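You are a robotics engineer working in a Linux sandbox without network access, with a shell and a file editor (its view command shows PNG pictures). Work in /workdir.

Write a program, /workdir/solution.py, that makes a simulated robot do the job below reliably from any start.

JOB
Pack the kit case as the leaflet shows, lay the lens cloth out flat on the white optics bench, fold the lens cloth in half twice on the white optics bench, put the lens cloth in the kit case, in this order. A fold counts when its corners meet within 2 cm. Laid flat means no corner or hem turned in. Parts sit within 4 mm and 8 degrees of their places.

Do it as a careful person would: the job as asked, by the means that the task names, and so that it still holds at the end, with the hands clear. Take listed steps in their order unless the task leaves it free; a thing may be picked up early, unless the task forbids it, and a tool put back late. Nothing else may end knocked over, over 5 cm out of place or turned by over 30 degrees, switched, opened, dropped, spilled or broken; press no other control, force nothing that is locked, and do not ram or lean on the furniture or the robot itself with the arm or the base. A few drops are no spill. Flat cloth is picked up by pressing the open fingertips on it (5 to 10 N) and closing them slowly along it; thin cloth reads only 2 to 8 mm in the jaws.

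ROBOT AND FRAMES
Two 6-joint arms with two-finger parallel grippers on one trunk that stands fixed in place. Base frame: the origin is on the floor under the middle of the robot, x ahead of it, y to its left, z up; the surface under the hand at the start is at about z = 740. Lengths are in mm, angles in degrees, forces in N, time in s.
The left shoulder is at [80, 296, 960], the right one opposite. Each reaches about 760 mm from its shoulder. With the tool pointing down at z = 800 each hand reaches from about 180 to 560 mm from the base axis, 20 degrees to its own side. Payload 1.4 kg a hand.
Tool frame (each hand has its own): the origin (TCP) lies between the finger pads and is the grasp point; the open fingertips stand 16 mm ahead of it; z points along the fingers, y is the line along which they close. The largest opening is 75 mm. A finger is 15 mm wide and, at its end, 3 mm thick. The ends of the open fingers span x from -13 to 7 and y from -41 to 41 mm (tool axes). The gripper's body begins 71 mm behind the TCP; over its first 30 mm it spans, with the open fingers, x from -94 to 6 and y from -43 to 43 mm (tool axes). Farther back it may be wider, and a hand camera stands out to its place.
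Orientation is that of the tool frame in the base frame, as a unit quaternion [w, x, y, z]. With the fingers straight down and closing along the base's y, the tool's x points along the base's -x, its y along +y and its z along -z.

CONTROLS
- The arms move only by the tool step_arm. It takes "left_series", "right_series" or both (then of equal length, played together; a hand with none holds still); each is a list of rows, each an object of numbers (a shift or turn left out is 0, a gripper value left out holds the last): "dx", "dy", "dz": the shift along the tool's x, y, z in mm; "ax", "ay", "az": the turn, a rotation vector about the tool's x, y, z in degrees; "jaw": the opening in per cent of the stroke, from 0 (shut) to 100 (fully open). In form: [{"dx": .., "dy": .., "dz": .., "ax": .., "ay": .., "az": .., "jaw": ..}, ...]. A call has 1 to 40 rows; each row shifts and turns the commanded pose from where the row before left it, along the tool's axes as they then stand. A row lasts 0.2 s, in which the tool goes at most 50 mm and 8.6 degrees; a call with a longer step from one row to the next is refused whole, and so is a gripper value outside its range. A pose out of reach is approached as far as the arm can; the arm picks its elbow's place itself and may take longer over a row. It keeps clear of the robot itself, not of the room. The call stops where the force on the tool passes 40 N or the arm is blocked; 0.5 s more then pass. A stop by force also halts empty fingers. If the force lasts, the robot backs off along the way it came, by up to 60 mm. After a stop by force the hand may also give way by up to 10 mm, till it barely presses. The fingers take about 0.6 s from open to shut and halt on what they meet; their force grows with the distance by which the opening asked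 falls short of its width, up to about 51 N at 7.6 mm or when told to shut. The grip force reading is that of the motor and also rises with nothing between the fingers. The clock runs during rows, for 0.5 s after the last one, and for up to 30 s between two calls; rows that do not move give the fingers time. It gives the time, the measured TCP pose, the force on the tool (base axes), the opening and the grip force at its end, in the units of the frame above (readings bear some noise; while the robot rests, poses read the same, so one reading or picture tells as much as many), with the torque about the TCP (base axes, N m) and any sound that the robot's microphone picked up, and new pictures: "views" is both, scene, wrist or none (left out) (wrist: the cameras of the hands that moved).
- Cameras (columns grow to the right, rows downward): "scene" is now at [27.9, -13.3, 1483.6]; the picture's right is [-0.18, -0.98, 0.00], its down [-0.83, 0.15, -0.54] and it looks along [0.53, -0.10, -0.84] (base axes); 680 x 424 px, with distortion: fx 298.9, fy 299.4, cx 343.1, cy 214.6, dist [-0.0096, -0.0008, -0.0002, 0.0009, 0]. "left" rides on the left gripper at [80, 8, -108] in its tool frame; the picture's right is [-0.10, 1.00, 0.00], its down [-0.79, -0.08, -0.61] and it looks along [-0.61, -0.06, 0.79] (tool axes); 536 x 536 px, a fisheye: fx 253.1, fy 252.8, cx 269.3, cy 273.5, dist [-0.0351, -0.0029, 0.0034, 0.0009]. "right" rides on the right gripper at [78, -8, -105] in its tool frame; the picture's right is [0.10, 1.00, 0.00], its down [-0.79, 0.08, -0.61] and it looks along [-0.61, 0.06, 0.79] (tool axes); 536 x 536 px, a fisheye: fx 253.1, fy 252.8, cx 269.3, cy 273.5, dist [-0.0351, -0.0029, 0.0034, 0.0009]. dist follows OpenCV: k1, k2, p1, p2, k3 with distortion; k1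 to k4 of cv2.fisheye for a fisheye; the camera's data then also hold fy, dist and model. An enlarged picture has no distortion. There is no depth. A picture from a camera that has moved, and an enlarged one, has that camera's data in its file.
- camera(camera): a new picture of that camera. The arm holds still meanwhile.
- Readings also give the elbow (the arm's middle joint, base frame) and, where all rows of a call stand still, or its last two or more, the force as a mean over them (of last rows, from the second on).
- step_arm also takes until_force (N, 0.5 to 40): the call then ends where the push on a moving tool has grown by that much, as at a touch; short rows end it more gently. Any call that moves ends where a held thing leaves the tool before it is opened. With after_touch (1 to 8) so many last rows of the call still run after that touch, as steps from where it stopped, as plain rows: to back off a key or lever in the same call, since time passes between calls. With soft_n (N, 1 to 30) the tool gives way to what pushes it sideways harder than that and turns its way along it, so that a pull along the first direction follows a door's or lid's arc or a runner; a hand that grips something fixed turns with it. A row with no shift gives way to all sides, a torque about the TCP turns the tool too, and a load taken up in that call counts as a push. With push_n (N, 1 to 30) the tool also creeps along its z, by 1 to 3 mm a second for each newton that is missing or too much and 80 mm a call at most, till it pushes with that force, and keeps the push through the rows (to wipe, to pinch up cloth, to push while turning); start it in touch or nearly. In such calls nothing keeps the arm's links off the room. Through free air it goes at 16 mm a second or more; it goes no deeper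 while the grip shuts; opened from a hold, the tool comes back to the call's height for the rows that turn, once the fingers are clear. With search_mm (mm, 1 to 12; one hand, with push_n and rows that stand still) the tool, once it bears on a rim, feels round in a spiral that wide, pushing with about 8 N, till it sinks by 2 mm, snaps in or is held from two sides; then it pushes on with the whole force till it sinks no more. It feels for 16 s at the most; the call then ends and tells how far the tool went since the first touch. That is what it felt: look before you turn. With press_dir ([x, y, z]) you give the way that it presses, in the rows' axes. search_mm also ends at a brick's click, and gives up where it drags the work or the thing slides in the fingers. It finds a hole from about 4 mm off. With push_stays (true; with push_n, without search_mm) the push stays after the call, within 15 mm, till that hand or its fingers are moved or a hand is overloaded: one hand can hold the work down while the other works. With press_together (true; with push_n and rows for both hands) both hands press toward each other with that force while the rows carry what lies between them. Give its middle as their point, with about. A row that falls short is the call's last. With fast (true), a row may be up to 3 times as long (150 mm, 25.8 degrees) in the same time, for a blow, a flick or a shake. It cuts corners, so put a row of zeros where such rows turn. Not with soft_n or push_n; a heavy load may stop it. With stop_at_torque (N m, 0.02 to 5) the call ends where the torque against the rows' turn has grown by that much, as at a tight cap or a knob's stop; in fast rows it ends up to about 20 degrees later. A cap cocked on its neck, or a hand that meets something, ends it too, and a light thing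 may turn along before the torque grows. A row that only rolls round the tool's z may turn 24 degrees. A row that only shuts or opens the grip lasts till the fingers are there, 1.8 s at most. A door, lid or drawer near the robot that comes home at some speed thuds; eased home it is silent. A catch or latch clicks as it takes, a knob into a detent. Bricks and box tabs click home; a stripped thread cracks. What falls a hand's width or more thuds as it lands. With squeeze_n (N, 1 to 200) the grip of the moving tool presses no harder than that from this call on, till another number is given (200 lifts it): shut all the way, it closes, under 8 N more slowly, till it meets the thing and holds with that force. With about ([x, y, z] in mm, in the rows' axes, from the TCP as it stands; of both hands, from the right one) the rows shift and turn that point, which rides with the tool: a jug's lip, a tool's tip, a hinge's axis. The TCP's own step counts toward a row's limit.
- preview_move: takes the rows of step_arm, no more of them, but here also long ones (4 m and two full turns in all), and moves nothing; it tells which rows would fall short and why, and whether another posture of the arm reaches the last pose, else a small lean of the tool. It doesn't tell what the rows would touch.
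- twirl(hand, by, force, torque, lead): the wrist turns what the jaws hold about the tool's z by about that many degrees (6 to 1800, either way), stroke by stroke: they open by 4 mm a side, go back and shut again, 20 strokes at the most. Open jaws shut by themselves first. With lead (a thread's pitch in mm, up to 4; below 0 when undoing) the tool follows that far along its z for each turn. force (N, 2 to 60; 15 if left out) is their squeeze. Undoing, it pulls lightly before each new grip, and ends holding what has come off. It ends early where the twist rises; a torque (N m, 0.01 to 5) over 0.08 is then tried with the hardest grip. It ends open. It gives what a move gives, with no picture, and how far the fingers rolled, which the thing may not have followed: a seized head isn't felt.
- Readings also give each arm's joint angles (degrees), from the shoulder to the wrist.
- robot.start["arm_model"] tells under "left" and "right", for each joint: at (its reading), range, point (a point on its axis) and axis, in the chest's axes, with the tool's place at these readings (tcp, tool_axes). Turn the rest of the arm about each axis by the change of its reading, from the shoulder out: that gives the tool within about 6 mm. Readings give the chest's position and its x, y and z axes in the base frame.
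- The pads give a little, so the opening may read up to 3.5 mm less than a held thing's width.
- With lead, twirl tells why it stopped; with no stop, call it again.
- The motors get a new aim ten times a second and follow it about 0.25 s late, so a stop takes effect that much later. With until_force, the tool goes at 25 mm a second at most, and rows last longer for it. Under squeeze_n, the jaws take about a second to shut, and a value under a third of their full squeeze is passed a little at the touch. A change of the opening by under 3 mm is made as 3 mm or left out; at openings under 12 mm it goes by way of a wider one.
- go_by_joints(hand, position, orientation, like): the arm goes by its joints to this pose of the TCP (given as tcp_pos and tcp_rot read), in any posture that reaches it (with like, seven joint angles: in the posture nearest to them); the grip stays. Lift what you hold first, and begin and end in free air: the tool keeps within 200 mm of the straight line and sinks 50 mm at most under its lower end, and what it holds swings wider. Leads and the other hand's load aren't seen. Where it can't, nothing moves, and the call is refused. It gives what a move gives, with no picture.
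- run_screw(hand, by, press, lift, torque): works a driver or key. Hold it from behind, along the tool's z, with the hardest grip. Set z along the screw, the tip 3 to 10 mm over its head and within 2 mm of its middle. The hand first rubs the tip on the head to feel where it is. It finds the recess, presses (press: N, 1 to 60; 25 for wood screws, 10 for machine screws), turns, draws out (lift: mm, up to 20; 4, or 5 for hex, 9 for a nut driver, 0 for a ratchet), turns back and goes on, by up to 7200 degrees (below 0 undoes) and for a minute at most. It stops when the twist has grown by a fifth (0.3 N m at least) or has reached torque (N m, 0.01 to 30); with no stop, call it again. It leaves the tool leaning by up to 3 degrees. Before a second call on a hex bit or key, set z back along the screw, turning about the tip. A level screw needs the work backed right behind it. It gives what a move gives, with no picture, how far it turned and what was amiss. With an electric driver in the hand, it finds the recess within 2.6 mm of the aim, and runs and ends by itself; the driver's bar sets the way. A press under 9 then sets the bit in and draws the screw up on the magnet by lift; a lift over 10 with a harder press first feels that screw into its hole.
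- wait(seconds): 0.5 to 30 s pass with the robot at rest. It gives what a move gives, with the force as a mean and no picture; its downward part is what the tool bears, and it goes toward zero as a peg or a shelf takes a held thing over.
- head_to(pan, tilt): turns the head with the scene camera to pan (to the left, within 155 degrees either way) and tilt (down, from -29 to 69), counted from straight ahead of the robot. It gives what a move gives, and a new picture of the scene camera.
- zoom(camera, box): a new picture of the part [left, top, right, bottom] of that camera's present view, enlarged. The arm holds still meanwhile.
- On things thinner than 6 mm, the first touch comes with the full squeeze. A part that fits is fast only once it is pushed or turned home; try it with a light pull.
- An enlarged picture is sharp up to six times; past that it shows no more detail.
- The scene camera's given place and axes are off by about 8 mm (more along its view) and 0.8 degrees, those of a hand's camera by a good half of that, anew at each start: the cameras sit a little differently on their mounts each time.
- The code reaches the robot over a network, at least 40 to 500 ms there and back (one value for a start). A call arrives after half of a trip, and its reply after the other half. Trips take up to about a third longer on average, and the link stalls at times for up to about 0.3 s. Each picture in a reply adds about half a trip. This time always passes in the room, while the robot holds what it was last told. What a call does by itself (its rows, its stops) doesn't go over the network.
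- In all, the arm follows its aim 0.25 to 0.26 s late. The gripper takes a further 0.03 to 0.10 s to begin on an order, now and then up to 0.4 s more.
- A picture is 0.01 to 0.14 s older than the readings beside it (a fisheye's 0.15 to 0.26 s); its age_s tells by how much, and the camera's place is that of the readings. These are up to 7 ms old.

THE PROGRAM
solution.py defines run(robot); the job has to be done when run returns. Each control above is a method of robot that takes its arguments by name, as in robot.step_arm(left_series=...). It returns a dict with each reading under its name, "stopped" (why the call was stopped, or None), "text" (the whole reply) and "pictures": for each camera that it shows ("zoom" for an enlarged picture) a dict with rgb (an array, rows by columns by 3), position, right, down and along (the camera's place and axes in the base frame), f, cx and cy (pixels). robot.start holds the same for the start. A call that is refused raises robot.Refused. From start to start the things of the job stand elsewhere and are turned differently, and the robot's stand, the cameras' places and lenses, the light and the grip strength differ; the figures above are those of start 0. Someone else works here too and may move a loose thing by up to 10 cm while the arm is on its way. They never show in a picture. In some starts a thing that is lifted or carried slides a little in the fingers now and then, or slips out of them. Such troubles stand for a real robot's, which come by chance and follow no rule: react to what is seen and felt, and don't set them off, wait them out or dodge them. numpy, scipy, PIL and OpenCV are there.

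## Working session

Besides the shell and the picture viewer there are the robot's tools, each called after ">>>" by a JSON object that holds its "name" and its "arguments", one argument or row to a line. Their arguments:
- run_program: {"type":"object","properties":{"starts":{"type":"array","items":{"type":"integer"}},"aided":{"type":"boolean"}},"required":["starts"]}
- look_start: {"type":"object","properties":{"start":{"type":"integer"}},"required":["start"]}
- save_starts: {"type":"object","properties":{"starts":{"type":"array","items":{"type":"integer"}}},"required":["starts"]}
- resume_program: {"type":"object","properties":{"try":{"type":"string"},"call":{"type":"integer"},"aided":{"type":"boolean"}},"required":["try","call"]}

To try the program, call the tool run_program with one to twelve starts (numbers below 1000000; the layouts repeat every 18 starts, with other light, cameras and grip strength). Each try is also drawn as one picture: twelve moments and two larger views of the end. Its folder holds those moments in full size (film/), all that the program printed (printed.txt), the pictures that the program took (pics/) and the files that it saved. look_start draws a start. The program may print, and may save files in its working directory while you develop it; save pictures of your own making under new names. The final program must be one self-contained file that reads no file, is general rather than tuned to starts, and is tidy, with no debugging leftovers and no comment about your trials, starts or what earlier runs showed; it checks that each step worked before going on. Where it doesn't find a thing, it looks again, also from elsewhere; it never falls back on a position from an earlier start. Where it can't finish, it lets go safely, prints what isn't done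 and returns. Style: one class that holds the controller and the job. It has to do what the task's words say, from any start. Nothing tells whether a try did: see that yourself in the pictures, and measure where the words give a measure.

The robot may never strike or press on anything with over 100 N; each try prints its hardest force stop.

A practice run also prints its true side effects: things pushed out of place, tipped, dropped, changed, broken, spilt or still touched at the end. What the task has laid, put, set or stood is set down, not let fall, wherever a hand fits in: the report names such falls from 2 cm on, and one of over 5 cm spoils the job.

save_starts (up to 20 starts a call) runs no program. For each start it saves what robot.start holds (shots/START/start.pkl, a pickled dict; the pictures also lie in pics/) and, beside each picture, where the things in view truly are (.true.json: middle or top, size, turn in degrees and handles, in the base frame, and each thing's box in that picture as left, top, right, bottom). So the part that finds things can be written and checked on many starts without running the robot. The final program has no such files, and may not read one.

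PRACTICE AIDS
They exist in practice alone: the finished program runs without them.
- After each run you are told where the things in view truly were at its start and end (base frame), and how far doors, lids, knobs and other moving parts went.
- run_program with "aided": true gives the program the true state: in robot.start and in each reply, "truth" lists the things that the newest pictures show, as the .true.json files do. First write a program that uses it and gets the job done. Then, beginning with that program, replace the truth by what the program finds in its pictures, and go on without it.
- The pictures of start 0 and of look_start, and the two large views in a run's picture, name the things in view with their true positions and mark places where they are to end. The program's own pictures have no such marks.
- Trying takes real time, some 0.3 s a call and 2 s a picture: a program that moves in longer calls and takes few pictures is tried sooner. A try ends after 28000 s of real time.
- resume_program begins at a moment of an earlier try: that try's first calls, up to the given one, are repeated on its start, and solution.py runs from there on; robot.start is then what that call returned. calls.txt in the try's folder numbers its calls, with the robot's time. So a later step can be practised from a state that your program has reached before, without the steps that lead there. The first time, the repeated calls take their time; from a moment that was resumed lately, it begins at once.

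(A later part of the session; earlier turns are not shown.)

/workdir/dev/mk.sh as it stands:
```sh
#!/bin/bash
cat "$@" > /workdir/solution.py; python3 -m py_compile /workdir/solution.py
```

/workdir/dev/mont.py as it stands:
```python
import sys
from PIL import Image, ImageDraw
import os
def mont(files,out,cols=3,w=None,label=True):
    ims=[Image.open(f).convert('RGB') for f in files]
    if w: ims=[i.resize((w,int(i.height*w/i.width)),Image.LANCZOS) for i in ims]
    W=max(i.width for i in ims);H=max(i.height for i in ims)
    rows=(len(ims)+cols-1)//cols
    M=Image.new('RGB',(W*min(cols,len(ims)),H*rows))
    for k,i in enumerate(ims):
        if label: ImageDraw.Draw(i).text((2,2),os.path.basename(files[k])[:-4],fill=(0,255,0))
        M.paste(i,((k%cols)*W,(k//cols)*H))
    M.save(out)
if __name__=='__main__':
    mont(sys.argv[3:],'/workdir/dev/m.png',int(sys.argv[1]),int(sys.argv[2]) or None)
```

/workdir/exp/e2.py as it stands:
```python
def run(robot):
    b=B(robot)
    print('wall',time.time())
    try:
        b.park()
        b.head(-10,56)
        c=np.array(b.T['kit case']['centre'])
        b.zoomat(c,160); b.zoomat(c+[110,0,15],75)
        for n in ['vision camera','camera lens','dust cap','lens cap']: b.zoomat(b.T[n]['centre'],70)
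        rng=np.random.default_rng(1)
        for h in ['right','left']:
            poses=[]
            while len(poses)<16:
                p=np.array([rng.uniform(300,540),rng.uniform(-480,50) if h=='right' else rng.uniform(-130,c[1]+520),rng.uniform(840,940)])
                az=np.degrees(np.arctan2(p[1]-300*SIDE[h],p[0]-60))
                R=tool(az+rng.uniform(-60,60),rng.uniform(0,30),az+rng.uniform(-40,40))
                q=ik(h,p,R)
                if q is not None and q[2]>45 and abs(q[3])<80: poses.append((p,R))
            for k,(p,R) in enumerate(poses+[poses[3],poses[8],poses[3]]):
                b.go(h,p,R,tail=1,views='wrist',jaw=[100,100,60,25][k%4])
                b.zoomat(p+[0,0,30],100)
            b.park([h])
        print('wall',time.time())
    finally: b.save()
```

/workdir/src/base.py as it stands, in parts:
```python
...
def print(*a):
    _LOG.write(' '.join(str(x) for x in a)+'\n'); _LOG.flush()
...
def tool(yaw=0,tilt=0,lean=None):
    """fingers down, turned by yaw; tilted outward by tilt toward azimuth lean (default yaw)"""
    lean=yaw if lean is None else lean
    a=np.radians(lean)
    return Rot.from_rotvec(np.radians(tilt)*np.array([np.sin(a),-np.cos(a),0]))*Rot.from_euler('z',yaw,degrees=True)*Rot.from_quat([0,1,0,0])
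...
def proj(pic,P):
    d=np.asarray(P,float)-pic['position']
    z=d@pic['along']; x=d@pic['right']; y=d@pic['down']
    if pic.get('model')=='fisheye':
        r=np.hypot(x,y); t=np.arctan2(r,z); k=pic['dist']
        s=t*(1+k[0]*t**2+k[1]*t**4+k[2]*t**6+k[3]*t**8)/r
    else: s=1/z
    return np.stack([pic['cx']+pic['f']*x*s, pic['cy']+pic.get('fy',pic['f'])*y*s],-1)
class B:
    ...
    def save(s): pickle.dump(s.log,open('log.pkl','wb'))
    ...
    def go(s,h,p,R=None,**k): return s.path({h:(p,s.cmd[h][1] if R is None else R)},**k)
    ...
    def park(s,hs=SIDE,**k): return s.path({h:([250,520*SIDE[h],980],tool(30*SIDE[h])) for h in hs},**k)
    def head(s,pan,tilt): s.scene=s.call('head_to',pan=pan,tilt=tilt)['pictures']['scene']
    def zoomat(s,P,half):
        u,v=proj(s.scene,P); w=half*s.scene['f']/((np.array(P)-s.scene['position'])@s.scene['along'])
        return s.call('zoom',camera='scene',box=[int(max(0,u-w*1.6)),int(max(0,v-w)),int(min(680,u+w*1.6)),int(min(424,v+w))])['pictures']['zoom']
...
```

View /workdir/dev/m1.png

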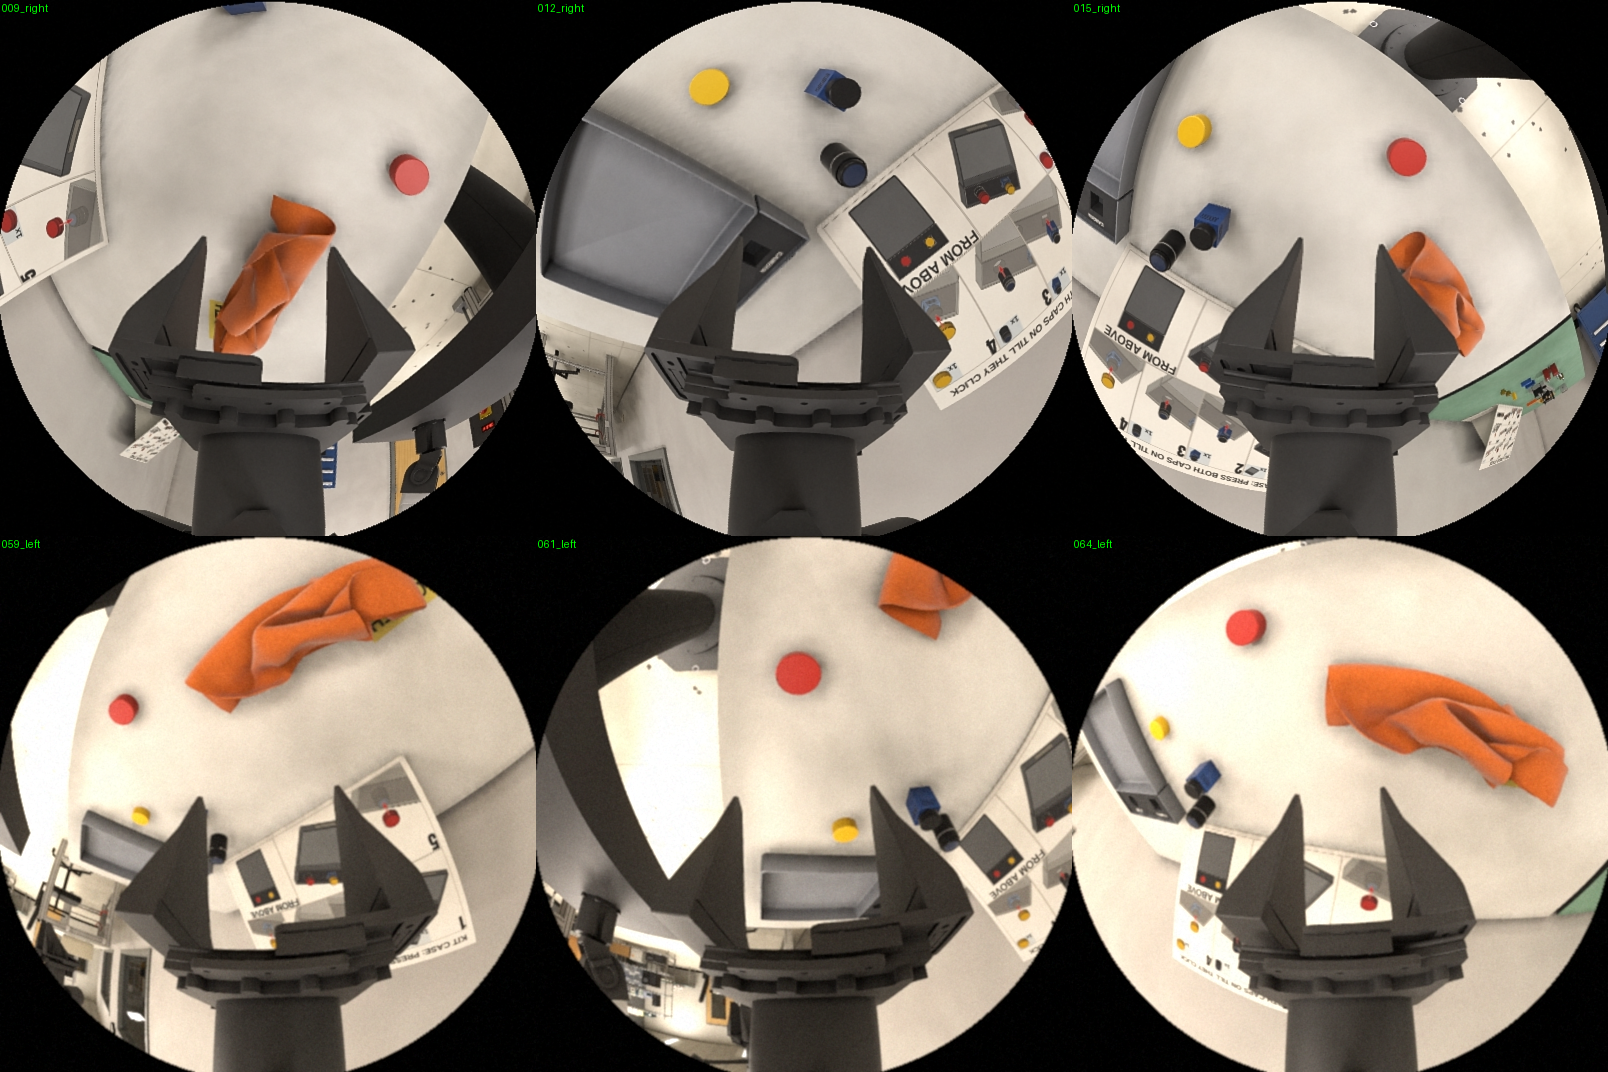

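View /workdir/dev/m.png

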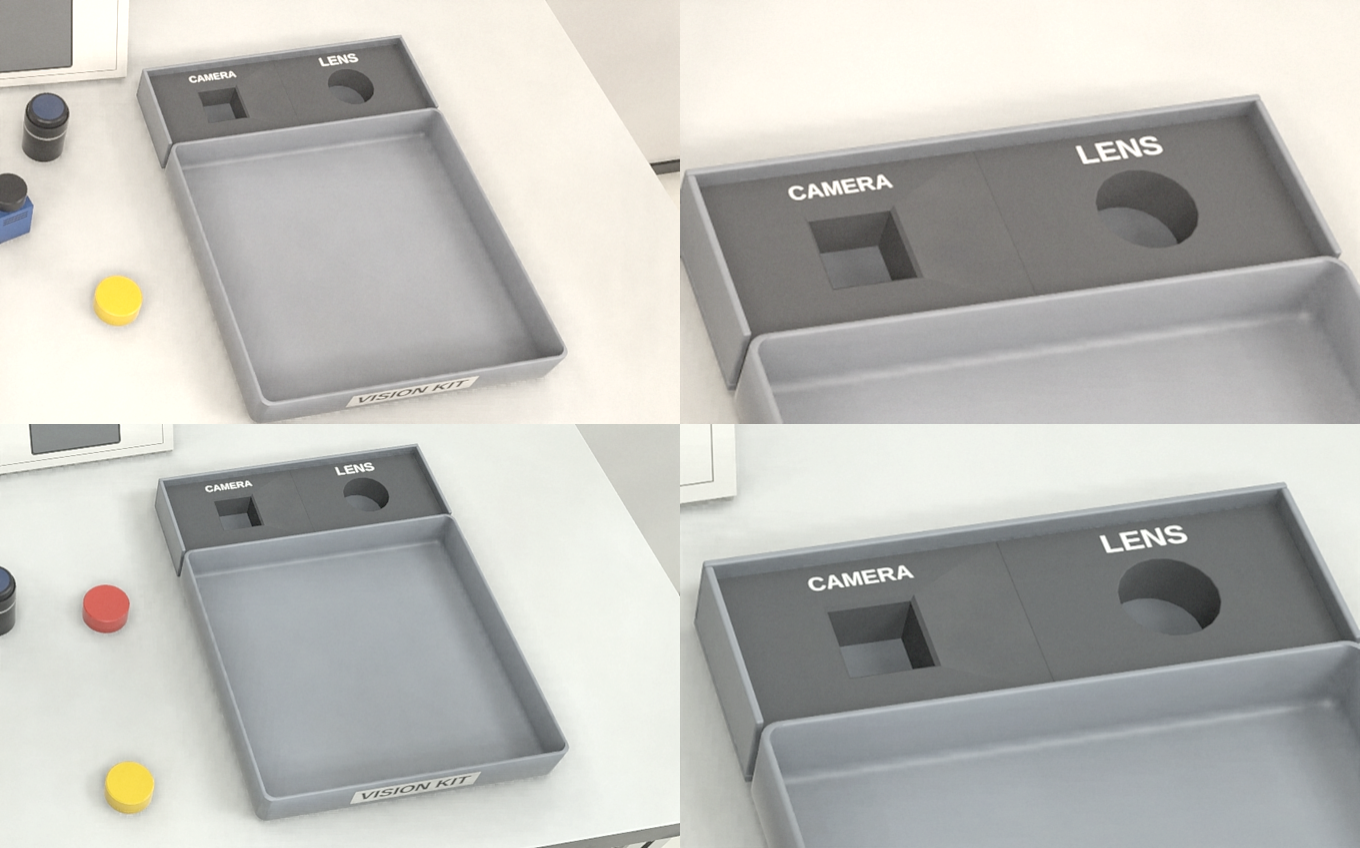

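```bash
cd /workdir; cat > dev/vis0.py <<'E'
import numpy as np, cv2, pickle, sys
from scipy.spatial.transform import Rotation as Rot
from scipy import ndimage as ndi
from scipy.optimize import least_squares
np.set_printoptions(precision=1,suppress=True,linewidth=170)
def R_of(q): return Rot.from_quat([q[1],q[2],q[3],q[0]])
def cam(pic): return np.array(pic['position'],float), Rot.from_matrix(np.array([pic['right'],pic['down'],pic['along']]).T).as_matrix()
def project(pic,P,C=None,M=None):
    if C is None: C,M=cam(pic)
    x,y,z=np.moveaxis((np.asarray(P,float)-C)@M,-1,0)
    if pic.get('model')=='fisheye':
        r=np.hypot(x,y)+1e-9; t=np.arctan2(r,z); k=pic['dist']
        s=t*(1+k[0]*t**2+k[1]*t**4+k[2]*t**6+k[3]*t**8)/r
    else: s=1/z
    return np.stack([pic['cx']+pic['f']*x*s, pic['cy']+pic.get('fy',pic['f'])*y*s],-1)
def rays(pic,uv,M=None):
    if M is None: M=cam(pic)[1]
    uv=np.asarray(uv,float); x=(uv[...,0]-pic['cx'])/pic['f']; y=(uv[...,1]-pic['cy'])/pic.get('fy',pic['f'])
    if pic.get('model')=='fisheye':
        r=np.hypot(x,y)+1e-9; t=r.copy(); k=pic['dist']
        for _ in range(8): t=r/(1+k[0]*t**2+k[1]*t**4+k[2]*t**6+k[3]*t**8)
        d=np.stack([x/r*np.sin(t),y/r*np.sin(t),np.cos(t)],-1)
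    else:
        d=np.stack([x,y,np.ones_like(x)],-1); d/=np.linalg.norm(d,axis=-1,keepdims=True)
    return d@M.T
def ring(r,z,n=32):
    a=np.arange(n)*2*np.pi/n; return np.c_[r*np.cos(a),r*np.sin(a),np.full(n,z)]
def rect(a,b,z): return np.array([[a,b,z],[-a,b,z],[-a,-b,z],[a,-b,z]],float)
SH={'dust cap':[np.r_[ring(17,0),ring(17,15.5)]],'lens cap':[np.r_[ring(18,0),ring(18,15.5)]],
    'camera lens':[np.r_[ring(16,0),ring(17,30),ring(17,42),ring(15,50)]],'vision camera':[np.r_[rect(14.5,14.5,0),rect(14.5,14.5,38)],np.r_[ring(14,38),ring(14,50)]],
    'kit case':[np.r_[rect(110,148,0),rect(110,148,34)]]}
def outline(V,C,gap):
    d=V-C; w=d.mean(0); w/=np.linalg.norm(w); 
    w=np.array([0,0,-1.])
    a=np.array([1.,0,0]); b=np.cross(w,a)
    q=np.c_[d@a,d@b]/(d@w)[:,None]
    H=V[cv2.convexHull((q*1000).astype(np.float32),returnPoints=False)[:,0]]
    H=np.r_[H,H[:1]]; seg=np.diff(H,axis=0); L=np.linalg.norm(seg,axis=1); S=np.r_[0,np.cumsum(L)]
    s=np.arange(gap/2,S[-1],gap); i=np.searchsorted(S,s)-1
    T=seg[i]/L[i,None]
    return H[i]+T*(s-S[i])[:,None],T
def world(T,C):
    Ps,Ts,ids=[],[],[]
    for k,(n,sh) in enumerate(SH.items()):
        t=T[n]; R=Rot.from_euler('z',t['yaw'],degrees=True)
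        for V in sh:
            P,D=outline(R.apply(V)+[t['centre'][0],t['centre'][1],740],C,8 if n=='kit case' else 4); Ps.append(P);Ts.append(D); ids+= [k]*len(P)
    return np.vstack(Ps),np.vstack(Ts),np.array(ids)
def normals(pic,P,D,C,M):
    u=project(pic,P,C,M); t=project(pic,P+D*.5,C,M)-u; t/=np.linalg.norm(t,axis=-1,keepdims=True)+1e-9
    return u,np.stack([t[...,1],-t[...,0]],-1)
def samp(im,u): return ndi.map_coordinates(im,[u[...,1],u[...,0]],order=1,mode='nearest')
def light(pic):
    g=pic['rgb'].min(2).astype(np.float32); return g/np.percentile(g,85)
def edges(g,u,n,R,thr=.08):
    s=np.arange(-R-1,R+1.01,.5); pr=samp(g,u[:,None]+n[:,None]*s[:,None]); d=(pr[:,4:]-pr[:,:-4])/2; s=s[2:-2]
    i=np.clip(np.argmax(d*np.exp(-.5*(s/(1.2*R))**2),1),1,len(s)-2); k=np.arange(len(u))
    a,b,c=d[k,i-1],d[k,i],d[k,i+1]; off=np.clip(.5*(a-c)/np.minimum(a-2*b+c,-1e-6),-1,1)
    return s[i]+off*.5,(b>thr)&(pr[k,np.minimum(i+5,pr.shape[1]-1)]>.5)
def fitcam(pic,T,free=None,coarse=True,sig=(15,4)):
    C0,M0=cam(pic); g=cv2.GaussianBlur(light(pic),(0,0),.7); H,W=g.shape
    if free is None: free=np.ones_like(g); 
    free=free.copy(); free[:3]=free[-3:]=0; free[:,:3]=free[:,-3:]=0
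    def pose(x): return C0+x[:3],Rot.from_rotvec(np.radians(x[3:])).as_matrix()@M0
    def refine(x,Rs):
        for R in Rs:
            C,M=pose(x); P,D,ids=world(T,C); u,n=normals(pic,P,D,C,M)
            vis=samp(free,u)>.9; o,ok=edges(g,u,n,R); tgt=u+n*o[:,None]; ok&=vis&(samp(free,tgt)>.9)
            P,n,tgt=P[ok],n[ok],tgt[ok]
            f=lambda x:((project(pic,P,*pose(x))-tgt)*n).sum(1)
            for _ in range(3):
                r=f(x); J=np.array([(f(x+e*.01)-r)/.01 for e in np.eye(6)]).T
                w=1/(1+(r/(R*.3))**2)/(R*.3)**2*.2; Pr=np.diag(1/np.repeat(sig,3)**2.)
                A=J.T@(J*w[:,None])+Pr; x=x-np.linalg.solve(A,J.T@(w*r)+Pr@x)
        r=f(x); return x,(abs(r)<1).sum(),vis.sum(),np.sqrt(np.diag(np.linalg.inv(A))),(P,n,tgt,r)
    rng=np.random.default_rng(0); best=None
    for k in range(25 if coarse else 1):
        o=refine(rng.normal(size=6)*[5,5,5,3,3,3]*(k>0),[20,14,9,6,4,2.5,2])
        if best is None or o[1]>best[1]: best=o
        if k>2 and best[1]>.7*best[2]: break
    return best
def load(d):
    log=pickle.load(open(d+'/log.pkl','rb')); T={}
    for n,r in log:
        for t in r.get('truth') or []:
            if 'centre' in t: T[t['name']]=t
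    return log,T
E
cat > dev/a1.py <<'E'
from vis0 import *
res={}
for s in (0,3,9,12):
    log,T=load(f'/workdir/runs/004_start{s}')
    for h in ('right','left'):
        rs=[r for n,r in log[1:] if h in r.get('pictures',{})]
        out=[]
        for r in rs:
            same=[light(q['pictures'][h]) for q in rs if abs(q[h+'_opening']-r[h+'_opening'])<2]
            free=cv2.erode((np.max(same,0)>.5).astype(np.float32),np.ones((7,7)))
            pic=r['pictures'][h]
            x,n,v,sd,obs=fitcam(pic,T,free)
            out.append(dict(x=x,n=n,v=v,sd=sd,obs=obs,r={k:v for k,v in r.items() if k!='pictures'},pic={k:v for k,v in pic.items() if k!='rgb'}))
            dp=x[:3]+np.cross(np.radians(x[3:]),r[h+'_tcp_pos']-pic['position'])
            if s in(0,) or (s==12 and h=='right'): print(s,h[0],np.round(r[h+'_joint angles'])[[0,1,3,4,5,6]].astype(int),'tcp',dp,'rot',x[3:],'tool',R_of(r[h+'_tcp_rot']).inv().apply(x[3:]),n,v,'%.1f %.2f'%(sd[:3].max(),sd[3:].max()))
        res[s,h]=out
pickle.dump(res,open('/workdir/dev/a1.pkl','wb'))
E
cd dev; time python3 a1.py
```

```text
0 r [ 46  49  64  58  92 -49] tcp [ 0.3 -4.9 11.7] rot [ 0.2 -0.9  0.3] tool [ 0.9 -0.2 -0.3] 151 222 1.2 0.27
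0 r [-1 25 96 37 86 51] tcp [-12.    6.4  14.9] rot [ 0.4 -0.3  0.6] tool [-0.6  0.4 -0.4] 74 83 4.3 0.89
0 r [36 37 80 60 90  6] tcp [-10.9   1.1  10.6] rot [ 0.1 -1.4 -0.3] tool [ 0.7 -1.2  0.2] 176 266 1.1 0.26
0 r [-17   6 114  51  80  18] tcp [-28.    1.7  19.4] rot [-1.3 -2.3 -0.6] tool [-0.2 -2.7  0. ] 129 207 1.8 0.25
0 r [-19  20  98  47  80 -33] tcp [-15.3  -5.2  13.5] rot [-1.  -1.8  0.2] tool [ 1.3 -1.5 -0.6] 236 314 1.5 0.21
0 r [  8  -2 131  37  77  40] tcp [-13.2   2.9  14.4] rot [-0.2 -1.4  0.2] tool [-0.6 -1.2 -0.5] 261 308 1.1 0.19
0 r [-9 23 90 53 84 -3] tcp [ -6.7 -11.5  19.1] rot [-0.3  0.5  1. ] tool [ 0.1  0.5 -1. ] 193 264 1.7 0.30
0 r [ 45  27  87  61  88 -32] tcp [-3.  -1.4 13.9] rot [-0.2 -1.   0.1] tool [ 1.   0.  -0.2] 178 240 1.7 0.35
0 r [-18  -5 124  35  94 -37] tcp [-15.9  -1.   13.6] rot [-0.9 -1.7  0. ] tool [ 1.4 -1.3 -0. ] 186 270 2.1 0.26
0 r [-22   8 115  34 100 -22] tcp [-34.    6.4  14. ] rot [-1.4 -3.1 -1. ] tool [ 1.6 -2.8  1.5] 74 114 4.3 0.52
0 r [ 35  15 100  60  91 -49] tcp [-1.5 -2.9 16.2] rot [-0.1 -1.3  0.2] tool [ 1.3 -0.1 -0.3] 231 279 1.3 0.23
0 r [-3 35 80 50 76 49] tcp [-11.3   6.1  17.5] rot [-0.8 -1.2  0.9] tool [-0.5 -1.  -1.3] 114 152 1.6 0.32
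0 r [34 48 53 57 99 29] tcp [-15.3   1.3   7.8] rot [ 0.2 -0.9  0.6] tool [-0.4 -0.9 -0.5] 163 232 1.9 0.47
0 r [-21  42  59  67  92  37] tcp [ 2.4 -1.7  1.8] rot [-0.2 -0.6  0.4] tool [-0.5 -0.4 -0.4] 20 39 13.8 2.29
0 r [-17  33  85  55  90  54] tcp [4.7 3.4 2.4] rot [ 0.3 -1.   0.4] tool [-1.1  0.  -0.3] 50 53 13.7 2.51
0 r [ 35   4 125  32  93 -23] tcp [-18.5  -2.2   9.2] rot [ 0.2 -2.9 -1.2] tool [ 2.6 -1.6  0.8] 107 189 1.3 0.23
0 r [-17   6 114  50  79  18] tcp [-27.3   2.1  19.1] rot [-1.1 -2.3 -0.5] tool [-0.3 -2.6 -0. ] 160 251 1.6 0.24
0 r [-18  -4 124  34  94 -37] tcp [-15.4  -0.2  12.6] rot [-0.8 -1.6  0.1] tool [ 1.2 -1.3 -0.1] 187 271 2.1 0.26
0 r [-17   6 114  50  79  18] tcp [-27.1   0.5  20. ] rot [-1.3 -2.  -0.4] tool [-0.  -2.5 -0.2] 156 261 1.7 0.25
0 l [ 18  42  60  63  84 -18] tcp [-2.   1.2 -7.2] rot [-2.3  2.   0.3] tool [ 2.8  0.2 -1.2] 218 306 1.2 0.23
0 l [  9  23  92  52  88 -15] tcp [-1.4 -2.1 -6.1] rot [-2.7  1.6 -0. ] tool [ 3.   0.3 -0.7] 227 285 1.1 0.23
0 l [ 54  39  76  55  91 -20] tcp [ -4.9   8.3 -12.6] rot [-0.4  2.7  0.6] tool [ 2.6  0.4 -0.9] 138 207 1.2 0.25
0 l [ 11  43  58  63 100  30] tcp [ 1.1 -2.1 -5.1] rot [-2.3  1.6  0.3] tool [ 1.4  2.3 -0.8] 91 126 3.9 0.90
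0 l [26 51 61 63 87 -2] tcp [-2.3  1.9 -7.5] rot [-1.9  2.2  0.6] tool [ 2.6  1.  -0.9] 197 286 1.0 0.26
0 l [  6  23 104  41  82  26] tcp [ 0.1 -3.2 -5.7] rot [-2.8  0.6  0.5] tool [ 2.3  1.3 -1.1] 201 266 1.0 0.25
0 l [40 27 98 46 97 39] tcp [-1.6  4.2 -9.7] rot [-1.7  2.1  0.1] tool [ 1.7  2.1 -0.4] 207 283 0.8 0.17
0 l [ 22  33  82  56  98 -18] tcp [-3.3  1.  -9. ] rot [-2.2  2.   0.4] tool [ 2.9  0.2 -0.7] 202 261 1.1 0.25
0 l [ -1  -2 122  42  87 -16] tcp [-0.8 -2.9 -6.6] rot [-3.1  0.6  0. ] tool [ 3.  -0.2 -1. ] 211 266 2.0 0.24
0 l [ 27  18 118  16  80  -3] tcp [-2.7  1.5 -6.5] rot [-1.6  2.1 -0.6] tool [ 2.4  0.9 -0.8] 178 252 0.8 0.20
0 l [ 17  21 111  37  90  -5] tcp [-2.4 -0.8 -6.1] rot [-2.4  1.8  0.2] tool [ 2.8  0.8 -0.7] 202 266 1.0 0.21
0 l [ 54  24  95  37  94 -11] tcp [ -5.8   8.7 -13.5] rot [-0.6  2.1 -0.9] tool [2.4 0.3 0.1] 142 245 1.1 0.20
0 l [ 13  31  83  44  82 -24] tcp [-2.5 -0.8 -6.7] rot [-2.4  1.7 -0.1] tool [ 2.7 -0.2 -1. ] 245 326 0.9 0.19
0 l [ -3  -6 129  41  91  28] tcp [ 4.6 -2.9 -4.6] rot [-3.4  0.7 -0.1] tool [ 2.5  2.4 -0.8] 197 231 1.8 0.28
0 l [55 43 62 72 93  9] tcp [ -3.6   5.9 -10.1] rot [-0.3  2.6  0.7] tool [ 2.   1.7 -0.8] 201 272 1.2 0.24
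0 l [ 31  24 105  44  86  21] tcp [-2.   2.4 -8.8] rot [-1.8  1.8  0.4] tool [ 2.   1.4 -0.7] 174 248 1.1 0.21
0 l [ 11  43  58  64 100  31] tcp [ 1.4 -2.2 -4.8] rot [-2.3  1.5  0.2] tool [ 1.5  2.2 -0.7] 93 126 4.1 0.93
0 l [  0  -3 121  42  88 -15] tcp [-0.4 -3.6 -7.4] rot [-3.1  0.6 -0.1] tool [ 3.  -0.1 -1. ] 213 268 2.0 0.24
0 l [ 11  44  56  65 100  30] tcp [ 2.  -0.6 -5.6] rot [-2.3  1.6  0.4] tool [ 1.4  2.3 -0.9] 88 124 4.0 0.91
12 r [ 46  50  61  60  92 -49] tcp [-11.8  17.1   6.8] rot [ 4.5 -1.9 -2.3] tool [ 2.5 -3.9  2.7] 60 101 3.8 0.92
12 r [-1 26 96 37 86 51] tcp [-0.6 -3.4 16.5] rot [ 1.1 -6.9 -2.2] tool [-5.7 -4.1  2.1] 154 208 1.5 0.24
12 r [36 37 80 59 90  5] tcp [-5.4 16.4  3.6] rot [ 4.3 -4.9 -2.5] tool [-1.  -6.4  2.5] 170 212 1.9 0.40
12 r [-17   6 114  50  80  18] tcp [ 2.2 -8.7  8.9] rot [-1.1 -6.3 -2.8] tool [-2.4 -6.4  1.7] 237 308 1.6 0.22
12 r [-19  20  98  47  80 -32] tcp [-9.5 -3.9 14.9] rot [-1.1 -6.6 -3.5] tool [ 3.7 -6.1  2.4] 211 321 1.2 0.20
12 r [  7  -2 131  37  77  39] tcp [ 2.5 -0.5 10.5] rot [ 1.5 -6.3 -2.7] tool [-4.4 -5.3  1.3] 194 267 1.4 0.22
12 r [-9 22 90 54 84 -3] tcp [-2.3  0.1 11.6] rot [-0.1 -7.1 -3.1] tool [ 0.1 -7.4  2.4] 217 322 1.4 0.25
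12 r [ 45  27  87  61  87 -32] tcp [-11.   18.3   7.4] rot [ 5.  -3.  -2.3] tool [ 2.1 -5.5  2.2] 155 183 3.1 0.56
12 r [-18  -4 124  35  94 -37] tcp [-2.3 -2.6 16.8] rot [-0.6 -6.8 -2.3] tool [ 3.5 -5.4  3.3] 270 312 1.5 0.20
12 r [-23   8 115  34 100 -22] tcp [-0.2 -5.3 16.4] rot [-1.3 -7.2 -1.9] tool [ 1.8 -6.4  3.5] 174 200 1.4 0.28
12 r [ 34  16 100  60  91 -50] tcp [-6.3 16.9  9.7] rot [ 3.5 -3.6 -2.5] tool [ 3.4 -3.6  2.6] 175 246 3.5 0.72
12 r [-3 35 80 50 77 50] tcp [ 0.6 -4.6 12.4] rot [ 0.5 -6.2 -2.4] tool [-5.1 -4.2  1.1] 186 257 1.4 0.30
12 r [34 49 52 58 99 29] tcp [-4.8 14.3 13.5] rot [ 4.8 -4.1 -1.8] tool [-3.5 -4.5  3.2] 158 216 2.3 0.58
12 r [-21  43  57  69  92  37] tcp [  1.1 -12.2  11. ] rot [-1.3 -6.7 -2.3] tool [-4.6 -4.8  2.8] 77 79 4.9 0.89
12 r [-17  33  85  54  90  54] tcp [  1.3 -13.7  10.5] rot [-1.1 -7.  -2.5] tool [-6.1 -3.6  2.6] 85 117 2.6 0.50
12 r [ 35   4 125  32  93 -23] tcp [-7.9 15.7 14.2] rot [ 4.7 -3.8 -2.1] tool [ 1.4 -5.6  2.8] 164 228 3.0 0.41
12 r [-17   6 114  50  80  18] tcp [ 2.  -8.2  8.3] rot [-1.1 -6.5 -2.7] tool [-2.5 -6.5  1.5] 249 319 1.5 0.22
12 r [-18  -4 123  35  94 -37] tcp [-1.8 -1.9 17.1] rot [-0.5 -6.8 -2.2] tool [ 3.4 -5.5  3.1] 274 313 1.5 0.20
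12 r [-17   6 114  50  80  18] tcp [ 2.  -9.1  9.4] rot [-1.2 -6.4 -2.8] tool [-2.3 -6.5  1.7] 243 316 1.5 0.21
real	0m46.290s
user	0m46.084s
sys	0m0.312s
```

```bash
cd /workdir/dev; cat > kin0.py <<'E'
from vis0 import *
SIDE={'left':1,'right':-1}
def ik(h,p,R):
    M=R.as_matrix(); x,y,z=M.T
    w=np.asarray(p,float)-44.5*x-166.2*z-[60,300*SIDE[h],960]
    a=np.arctan2(w[1],w[0]); e=np.array([np.cos(a),np.sin(a),0]); n=np.array([-e[1],e[0],0])
    u=z-(z@n)*n; u/=np.linalg.norm(u)
    k=w-74*u; r,hh=k@e-20,k[2]; d=np.hypot(r,hh)
    bend=np.arccos(np.clip((d*d-264**2-252.3**2)/(2*264*252.3),-1,1))
    j2=(np.arctan2(r,hh)-np.arctan2(252.3*np.sin(bend),264+252.3*np.cos(bend)))
    j4=(np.arctan2(u@e,u[2]))%(2*np.pi)-j2-bend
    x0=np.cross(n,u); 
    j5=np.arcsin(z@n); j6=(np.arctan2(np.cross(x0,x)@z,x0@x))
    return np.array([a,j2,bend,j4,j5,j6])
def rx(a): c,s=np.cos(a),np.sin(a); return np.array([[1,0,0],[0,c,-s],[0,s,c]])
def ry(a): c,s=np.cos(a),np.sin(a); return np.array([[c,0,s],[0,1,0],[-s,0,c]])
def rz(a): c,s=np.cos(a),np.sin(a); return np.array([[c,-s,0],[s,c,0],[0,0,1]])
def fk(h,q,dl=np.zeros(3),pts=None):
    R=rz(q[0]); p=np.array([60,300*SIDE[h],960.])+R@[20,0,0]
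    for a,l in zip(q[1:4],np.array([264,252.3,74])+dl):
        if pts is not None: pts.append(p)
        R=R@ry(a); p=p+R[:,2]*l
    if pts is not None: pts.append(p)
    R=R@rx(-q[4])@rz(q[5]); return p+R@[44.5,0,166.2],R
def torques(h,q):
    pts=[]; p,R=fk(h,q,pts=pts); e=rz(q[0])[:,0]
    ms=[(1.47,(pts[0]+pts[1])/2),(.98,(pts[1]+pts[2])/2),(.85,(pts[2]+pts[3])/2+20*e),(.9,pts[3]+R@[0,0,80])]
    return np.array([sum(m*((c-pts[j])@e) for m,c in ms[j:])*9.81e-3 for j in range(3)])
E
cat > a2.py <<'E'
from kin0 import *
res=pickle.load(open('a1.pkl','rb'))
np.set_printoptions(precision=2)
def model(h,o,x):
    q=o['q']+np.radians(x[:6]); q[1:4]+=np.radians(x[12:15]*o['tq'])
    q+=np.radians(x[18:24]*(o['q']-[0,.4,1.3,.9,0,0]))+np.radians(x[30:36])*o['sg']
    p,R=fk(h,q,x[15:18])
    B=Rot.from_rotvec(np.radians(x[27:30])).as_matrix(); b=np.array([60,300*SIDE[h],900.]); p=b+B@(p-b)+x[24:27]; R=B@R
    return p+R@(o['c']+x[6:9]),R@Rot.from_rotvec(np.radians(x[9:12])).as_matrix()@o['m']
sets={'off':range(12),'sag':range(15),'len':range(18),'gain':list(range(15))+list(range(18,24)),'base':list(range(15))+list(range(24,30)),'lash':list(range(15))+list(range(30,36)),'all':range(36)}
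sig=np.array([4]*6+[5]*3+[.6]*3+[.5]*3+[3]*3+[2]*6+[5]*3+[1]*3+[.5]*6)
for (s,h),out in res.items():
    prev=None
    for o in out:
        p,R=np.array(o['r'][h+'_tcp_pos']),R_of(o['r'][h+'_tcp_rot']); o['q']=ik(h,p,R); o['tq']=torques(h,o['q'])
        o['sg']=np.zeros(6) if prev is None else np.tanh((o['q']-prev)*30); prev=o['q']
        C,M=cam(o['pic']); o['c']=R.inv().apply(C-p); o['m']=R.as_matrix().T@M
        P,n,t,r=o['obs']; k=abs(r)<1.; o['o']=P[k],n[k],t[k]; o['rms']=r[k]
    out=[o for o in out if o['n']>125]
    print(s,h,'floor %.2f'%np.concatenate([o['rms'] for o in out]).std(), np.std([o['c'] for o in out],0))
    line=''
    for name,idx in sets.items():
        idx=list(idx)
        def f(y):
            x=np.zeros(36); x[idx]=y
            return np.concatenate([((project(o['pic'],o['o'][0],*model(h,o,x))-o['o'][2])*o['o'][1]).sum(1) for o in out]+[y/sig[idx]*4])
        r=least_squares(f,np.zeros(len(idx)),loss='soft_l1',f_scale=2,max_nfev=12)
        line+=' %s %.2f'%(name,r.fun[:-len(idx)].std())
        if name in('sag',): print('   ',r.x)
        if name=='all': print('   ',r.x[12:].round(1))
    print('   ',line)
E
time python3 a2.py
```

```text
0 right floor 0.35 [0.25 0.45 0.16]
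    [  0.27  -1.78   1.25  -3.2    0.29  -0.17   7.28  -1.14 -22.62   0.43   0.35   0.     0.1    0.28  -0.84]
    [  0.    0.1  -0.3  -0.2  -0.5   2.6  -0.    0.9   0.9   1.1  -0.1   0.1 -13.2   5.   -1.2  -0.5  -0.5  -0.    0.   -0.1   0.   -0.   -0.   -0.1]
     off 1.74 sag 1.55 len 1.49 gain 1.34 base 1.10 lash 1.42 all 1.02
0 left floor 0.38 [0.21 0.43 0.19]
    [ 1.61  0.    1.67  0.88 -2.98  0.03 -2.07 -1.2   2.33  0.28  0.25  0.11  0.08 -0.32  0.22]
    [ 0.   0.  -0.  -0.8  0.7  1.6  0.1  0.4  0.1 -0.3 -0.8 -0.1  7.6  6.9 -1.5  0.1 -1.2  0.  -0.  -0.1  0.   0.  -0.1 -0. ]
     off 1.41 sag 1.35 len 1.30 gain 1.21 base 0.58 lash 1.16 all 0.48
3 right floor 0.40 [0.41 0.66 0.26]
    [-0.14 -0.75  3.92  1.49  0.07  0.29  2.06 -2.91 -3.81 -1.01 -0.03  0.03  0.02 -0.75  1.28]
    [ 0.  -0.1  0.5 -0.9 -1.2 -0.1  0.5  1.2  0.7  0.3 -0.1  0.  10.2  2.4 -5.5 -0.4 -1.  -0.  -0.  -0.1 -0.1  0.  -0.  -0.1]
     off 1.83 sag 1.77 len 1.76 gain 1.27 base 0.89 lash 1.64 all 0.79
3 left floor 0.36 [0.27 0.49 0.28]
    [ 0.92  0.62 -1.66 -0.28 -2.15 -0.89  3.53  0.98  1.58 -0.37 -0.31 -0.05  0.03  0.32 -0.23]
    [ 0.   0.2  0.2  1.3 -0.1 -0.1  0.4  0.1  0.   0.2  0.   0.1 -1.1  2.2 -1.7  0.  -0.9  0.1 -0.1  0.1  0.  -0.1 -0.2 -0.1]
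     off 0.76 sag 0.72 len 0.69 gain 0.71 base 0.63 lash 0.68 all 0.51
9 right floor 0.36 [0.66 0.54 0.19]
    [-0.87 -1.41  5.42  0.29  2.06 -1.23 12.28  0.5  -0.99 -0.39 -0.52 -0.05  0.1  -0.94  0.97]
    [ 0.1 -0.   0.7  1.5 -0.8 -0.5  0.6  0.3  1.   0.8 -0.2  0.1 -0.2 -0.4 -1.4 -0.6 -1.  -0.1 -0.1 -0.1 -0.1 -0.1 -0.  -0. ]
     off 1.09 sag 1.03 len 1.02 gain 0.95 base 0.95 lash 1.04 all 0.85
9 left floor 0.34 [0.26 0.61 0.15]
    [-0.3   0.47  0.2  -1.57  0.63 -0.88 -0.19  0.41 -4.43  0.65 -0.71 -0.04  0.    0.09 -0.51]
    [ 0.1  0.1  0.  -0.7 -0.4 -0.1  0.1 -0.4  0.6  0.3  0.2 -0.3 -2.8  2.5 -1.6  0.3 -0.5 -0.  -0.1  0.   0.   0.  -0.2  0.1]
     off 0.77 sag 0.74 len 0.73 gain 0.73 base 0.67 lash 0.67 all 0.55
12 right floor 0.37 [0.46 0.3  0.18]
    [  0.17  -8.81   7.63 -10.6    0.66   0.56  -6.62  14.77  -7.73   1.33  -0.98   2.52   0.42   0.28   0.11]
    [ -0.2  -0.1   0.4  -0.9  -3.4  -0.5   0.6   1.6  -0.4  -0.5  -0.8   0.1 -22.3  -1.9  -1.5  -0.3  -0.2   0.   -0.1  -0.1  -0.1   0.   -0.   -0.1]
     off 3.78 sag 3.58 len 3.49 gain 1.19 base 0.75 lash 2.70 all 0.58
12 left floor 0.34 [0.43 0.38 0.2 ]
    [ 0.48  1.12  0.19  3.07  1.64  0.95  3.88 -0.84 -0.54 -0.85  0.14  0.02  0.   -0.46  1.2 ]
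    [ 0.1  0.2 -0.   0.7  1.6 -0.7  0.1  0.3  0.8  0.6  0.   0.1  5.  -0.7  1.2  0.2 -1.3 -0.  -0.2 -0.  -0.  -0.  -0.1 -0. ]
     off 1.25 sag 1.17 len 1.03 gain 0.94 base 0.65 lash 0.95 all 0.45
real	0m20.923s
user	0m41.278s
sys	0m0.124s
```

```bash
cd /workdir
cat > exp/e3.py <<'E'
def run(robot):
    b=B(robot)
    try:
        b.park()
        b.head(0,25)
        h='left'
        p=np.array([350,20,1250.])
        v=p-b.scene['position']; v/=np.linalg.norm(v)
        z=np.array([0,-1.,0]); z-=v*(z@v); z/=np.linalg.norm(z)
        b.go(h,[380,300,1100],tool(0,50))
        b.go(h,[400,120,1230],tool(-55,85))
        for x in (v,np.cross(v,z) if np.cross(v,z)[2]<0 else -np.cross(v,z)):
            R=Rot.from_matrix(np.array([x,np.cross(z,x),z]).T); print(ik(h,p,R))
            for jaw in (60,0):
                b.go(h,p,R,jaw=jaw,tail=3)
                b.zoomat(p-z*25,45); b.zoomat(p-z*80,120)
    finally: b.save()
E
dev/mk.sh src/base.py exp/e3.py
```

```text
(no output)
```

>>> {"name": "run_program", "arguments": {
  "starts": [9],
  "aided": true
}}

```text
start 9: the program ran to its end; ended at 22 s after 16 calls; force stops 0; side effects: none; picture: runs/005_start9/film.png
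truly, at the start (base frame, mm): vision camera middle [506.0, -152.0, 765.0], turned -113.0 degrees; camera lens middle [562.0, -63.0, 765.0], turned -42.0 degrees; dust cap middle [381.0, -68.0, 748.0], turned 40.0 degrees; lens cap middle [483.0, 11.0, 748.0], turned 77.0 degrees; lens cloth middle [430.0, 273.0, 758.0], its own corners [[401.0, 336.0, 741.0], [459.0, 271.0, 741.0], [494.0, 141.0, 741.0], [393.0, 274.0, 777.0]], 22% lying open; white optics bench top [555.0, 20.0, 740.0], turned -90.0 degrees; kit case top [410.0, -305.0, 744.0], turned -90.0 degrees; kit case middle [448.0, -305.0, 757.0], turned -90.0 degrees; leaflet middle [725.0, 111.0, 873.0], turned -89.0 degrees
truly, at the end (base frame, mm): vision camera middle [506.0, -152.0, 765.0], turned -113.0 degrees; camera lens middle [562.0, -63.0, 765.0], turned -42.0 degrees; dust cap middle [381.0, -68.0, 748.0], turned 40.0 degrees; lens cap middle [483.0, 11.0, 748.0], turned 77.0 degrees; lens cloth middle [430.0, 273.0, 758.0], its own corners [[401.0, 336.0, 741.0], [459.0, 271.0, 741.0], [494.0, 141.0, 741.0], [393.0, 274.0, 777.0]], 22% lying open; white optics bench top [555.0, 20.0, 740.0], turned -90.0 degrees; kit case top [410.0, -305.0, 744.0], turned -90.0 degrees; kit case middle [448.0, -305.0, 757.0], turned -90.0 degrees
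```

```bash
cd /workdir; d=$(ls -d runs/* | tail -1); cat $d/out.txt | cut -c1-150; f=($d/pics/*zoom.png); python3 dev/mont.py 3 600 ${f[0]} ${f[2]} ${f[1]} ${f[4]} ${f[6]} ${f[7]}
```

```text
1  t 2.7 real 1.6 l [248.7 519.5 980.1] err [-1.3 -0.5  0.1] [0.2 0.2 0.4] F [-1.2, -2.4, -0.5] op 75.0 0.0  
1  t 2.7 real 1.6 r [ 247.9 -519.3  980.5] err [-2.1  0.7  0.5] [-0.1  0.  -0.1] F [-0.5, 0.6, -0.3] op 75.0 0.0  
3  t 6.8 real 1.2 l [ 379.3  299.2 1099. ] err [-0.7 -0.8 -1. ] [-0.1  0.5 -0.2] F [0.8, -0.6, 0.6] op 75.0 0.0  
4  t 9.4 real 1.6 l [ 398.6  121.1 1227.4] err [-1.4  1.1 -2.6] [0.3 0.2 0.3] F [0.2, 0.4, -1.3] op 75.0 0.0  
[-24.73078311 -12.50188652  99.08941468   7.7466684  -63.18602828
  49.80371663]
5  t 12.3 real 1.7 l [ 350.4   21.4 1249.3] err [ 0.4  1.4 -0.7] [-0.3  0.3  0.5] F [-0.9, 0.8, -0.5] op 45.0 0.1  
8  t 14.8 real 1.0 l [ 350.    21.5 1251.3] err [0.  1.5 1.3] [-0.2  0.1  0.2] F [0.5, 0.2, -0.4] op 0.0 44.0  
[-19.88828181  -0.18981032  87.74639369   7.66751757 -68.01185867
 -39.21996284]
11  t 19.3 real 2.0 l [ 349.    20.3 1249.7] err [-1.   0.3 -0.3] [ 0.1 -0.2 -0. ] F [-0.7, -0.3, 0.0] op 45.1 0.0  
14  t 21.7 real 0.7 l [ 348.8   20.  1250.4] err [-1.2  0.   0.4] [ 0.1 -0.2 -0. ] F [-0.6, 0.5, -0.6] op 0.0 45.2  
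```

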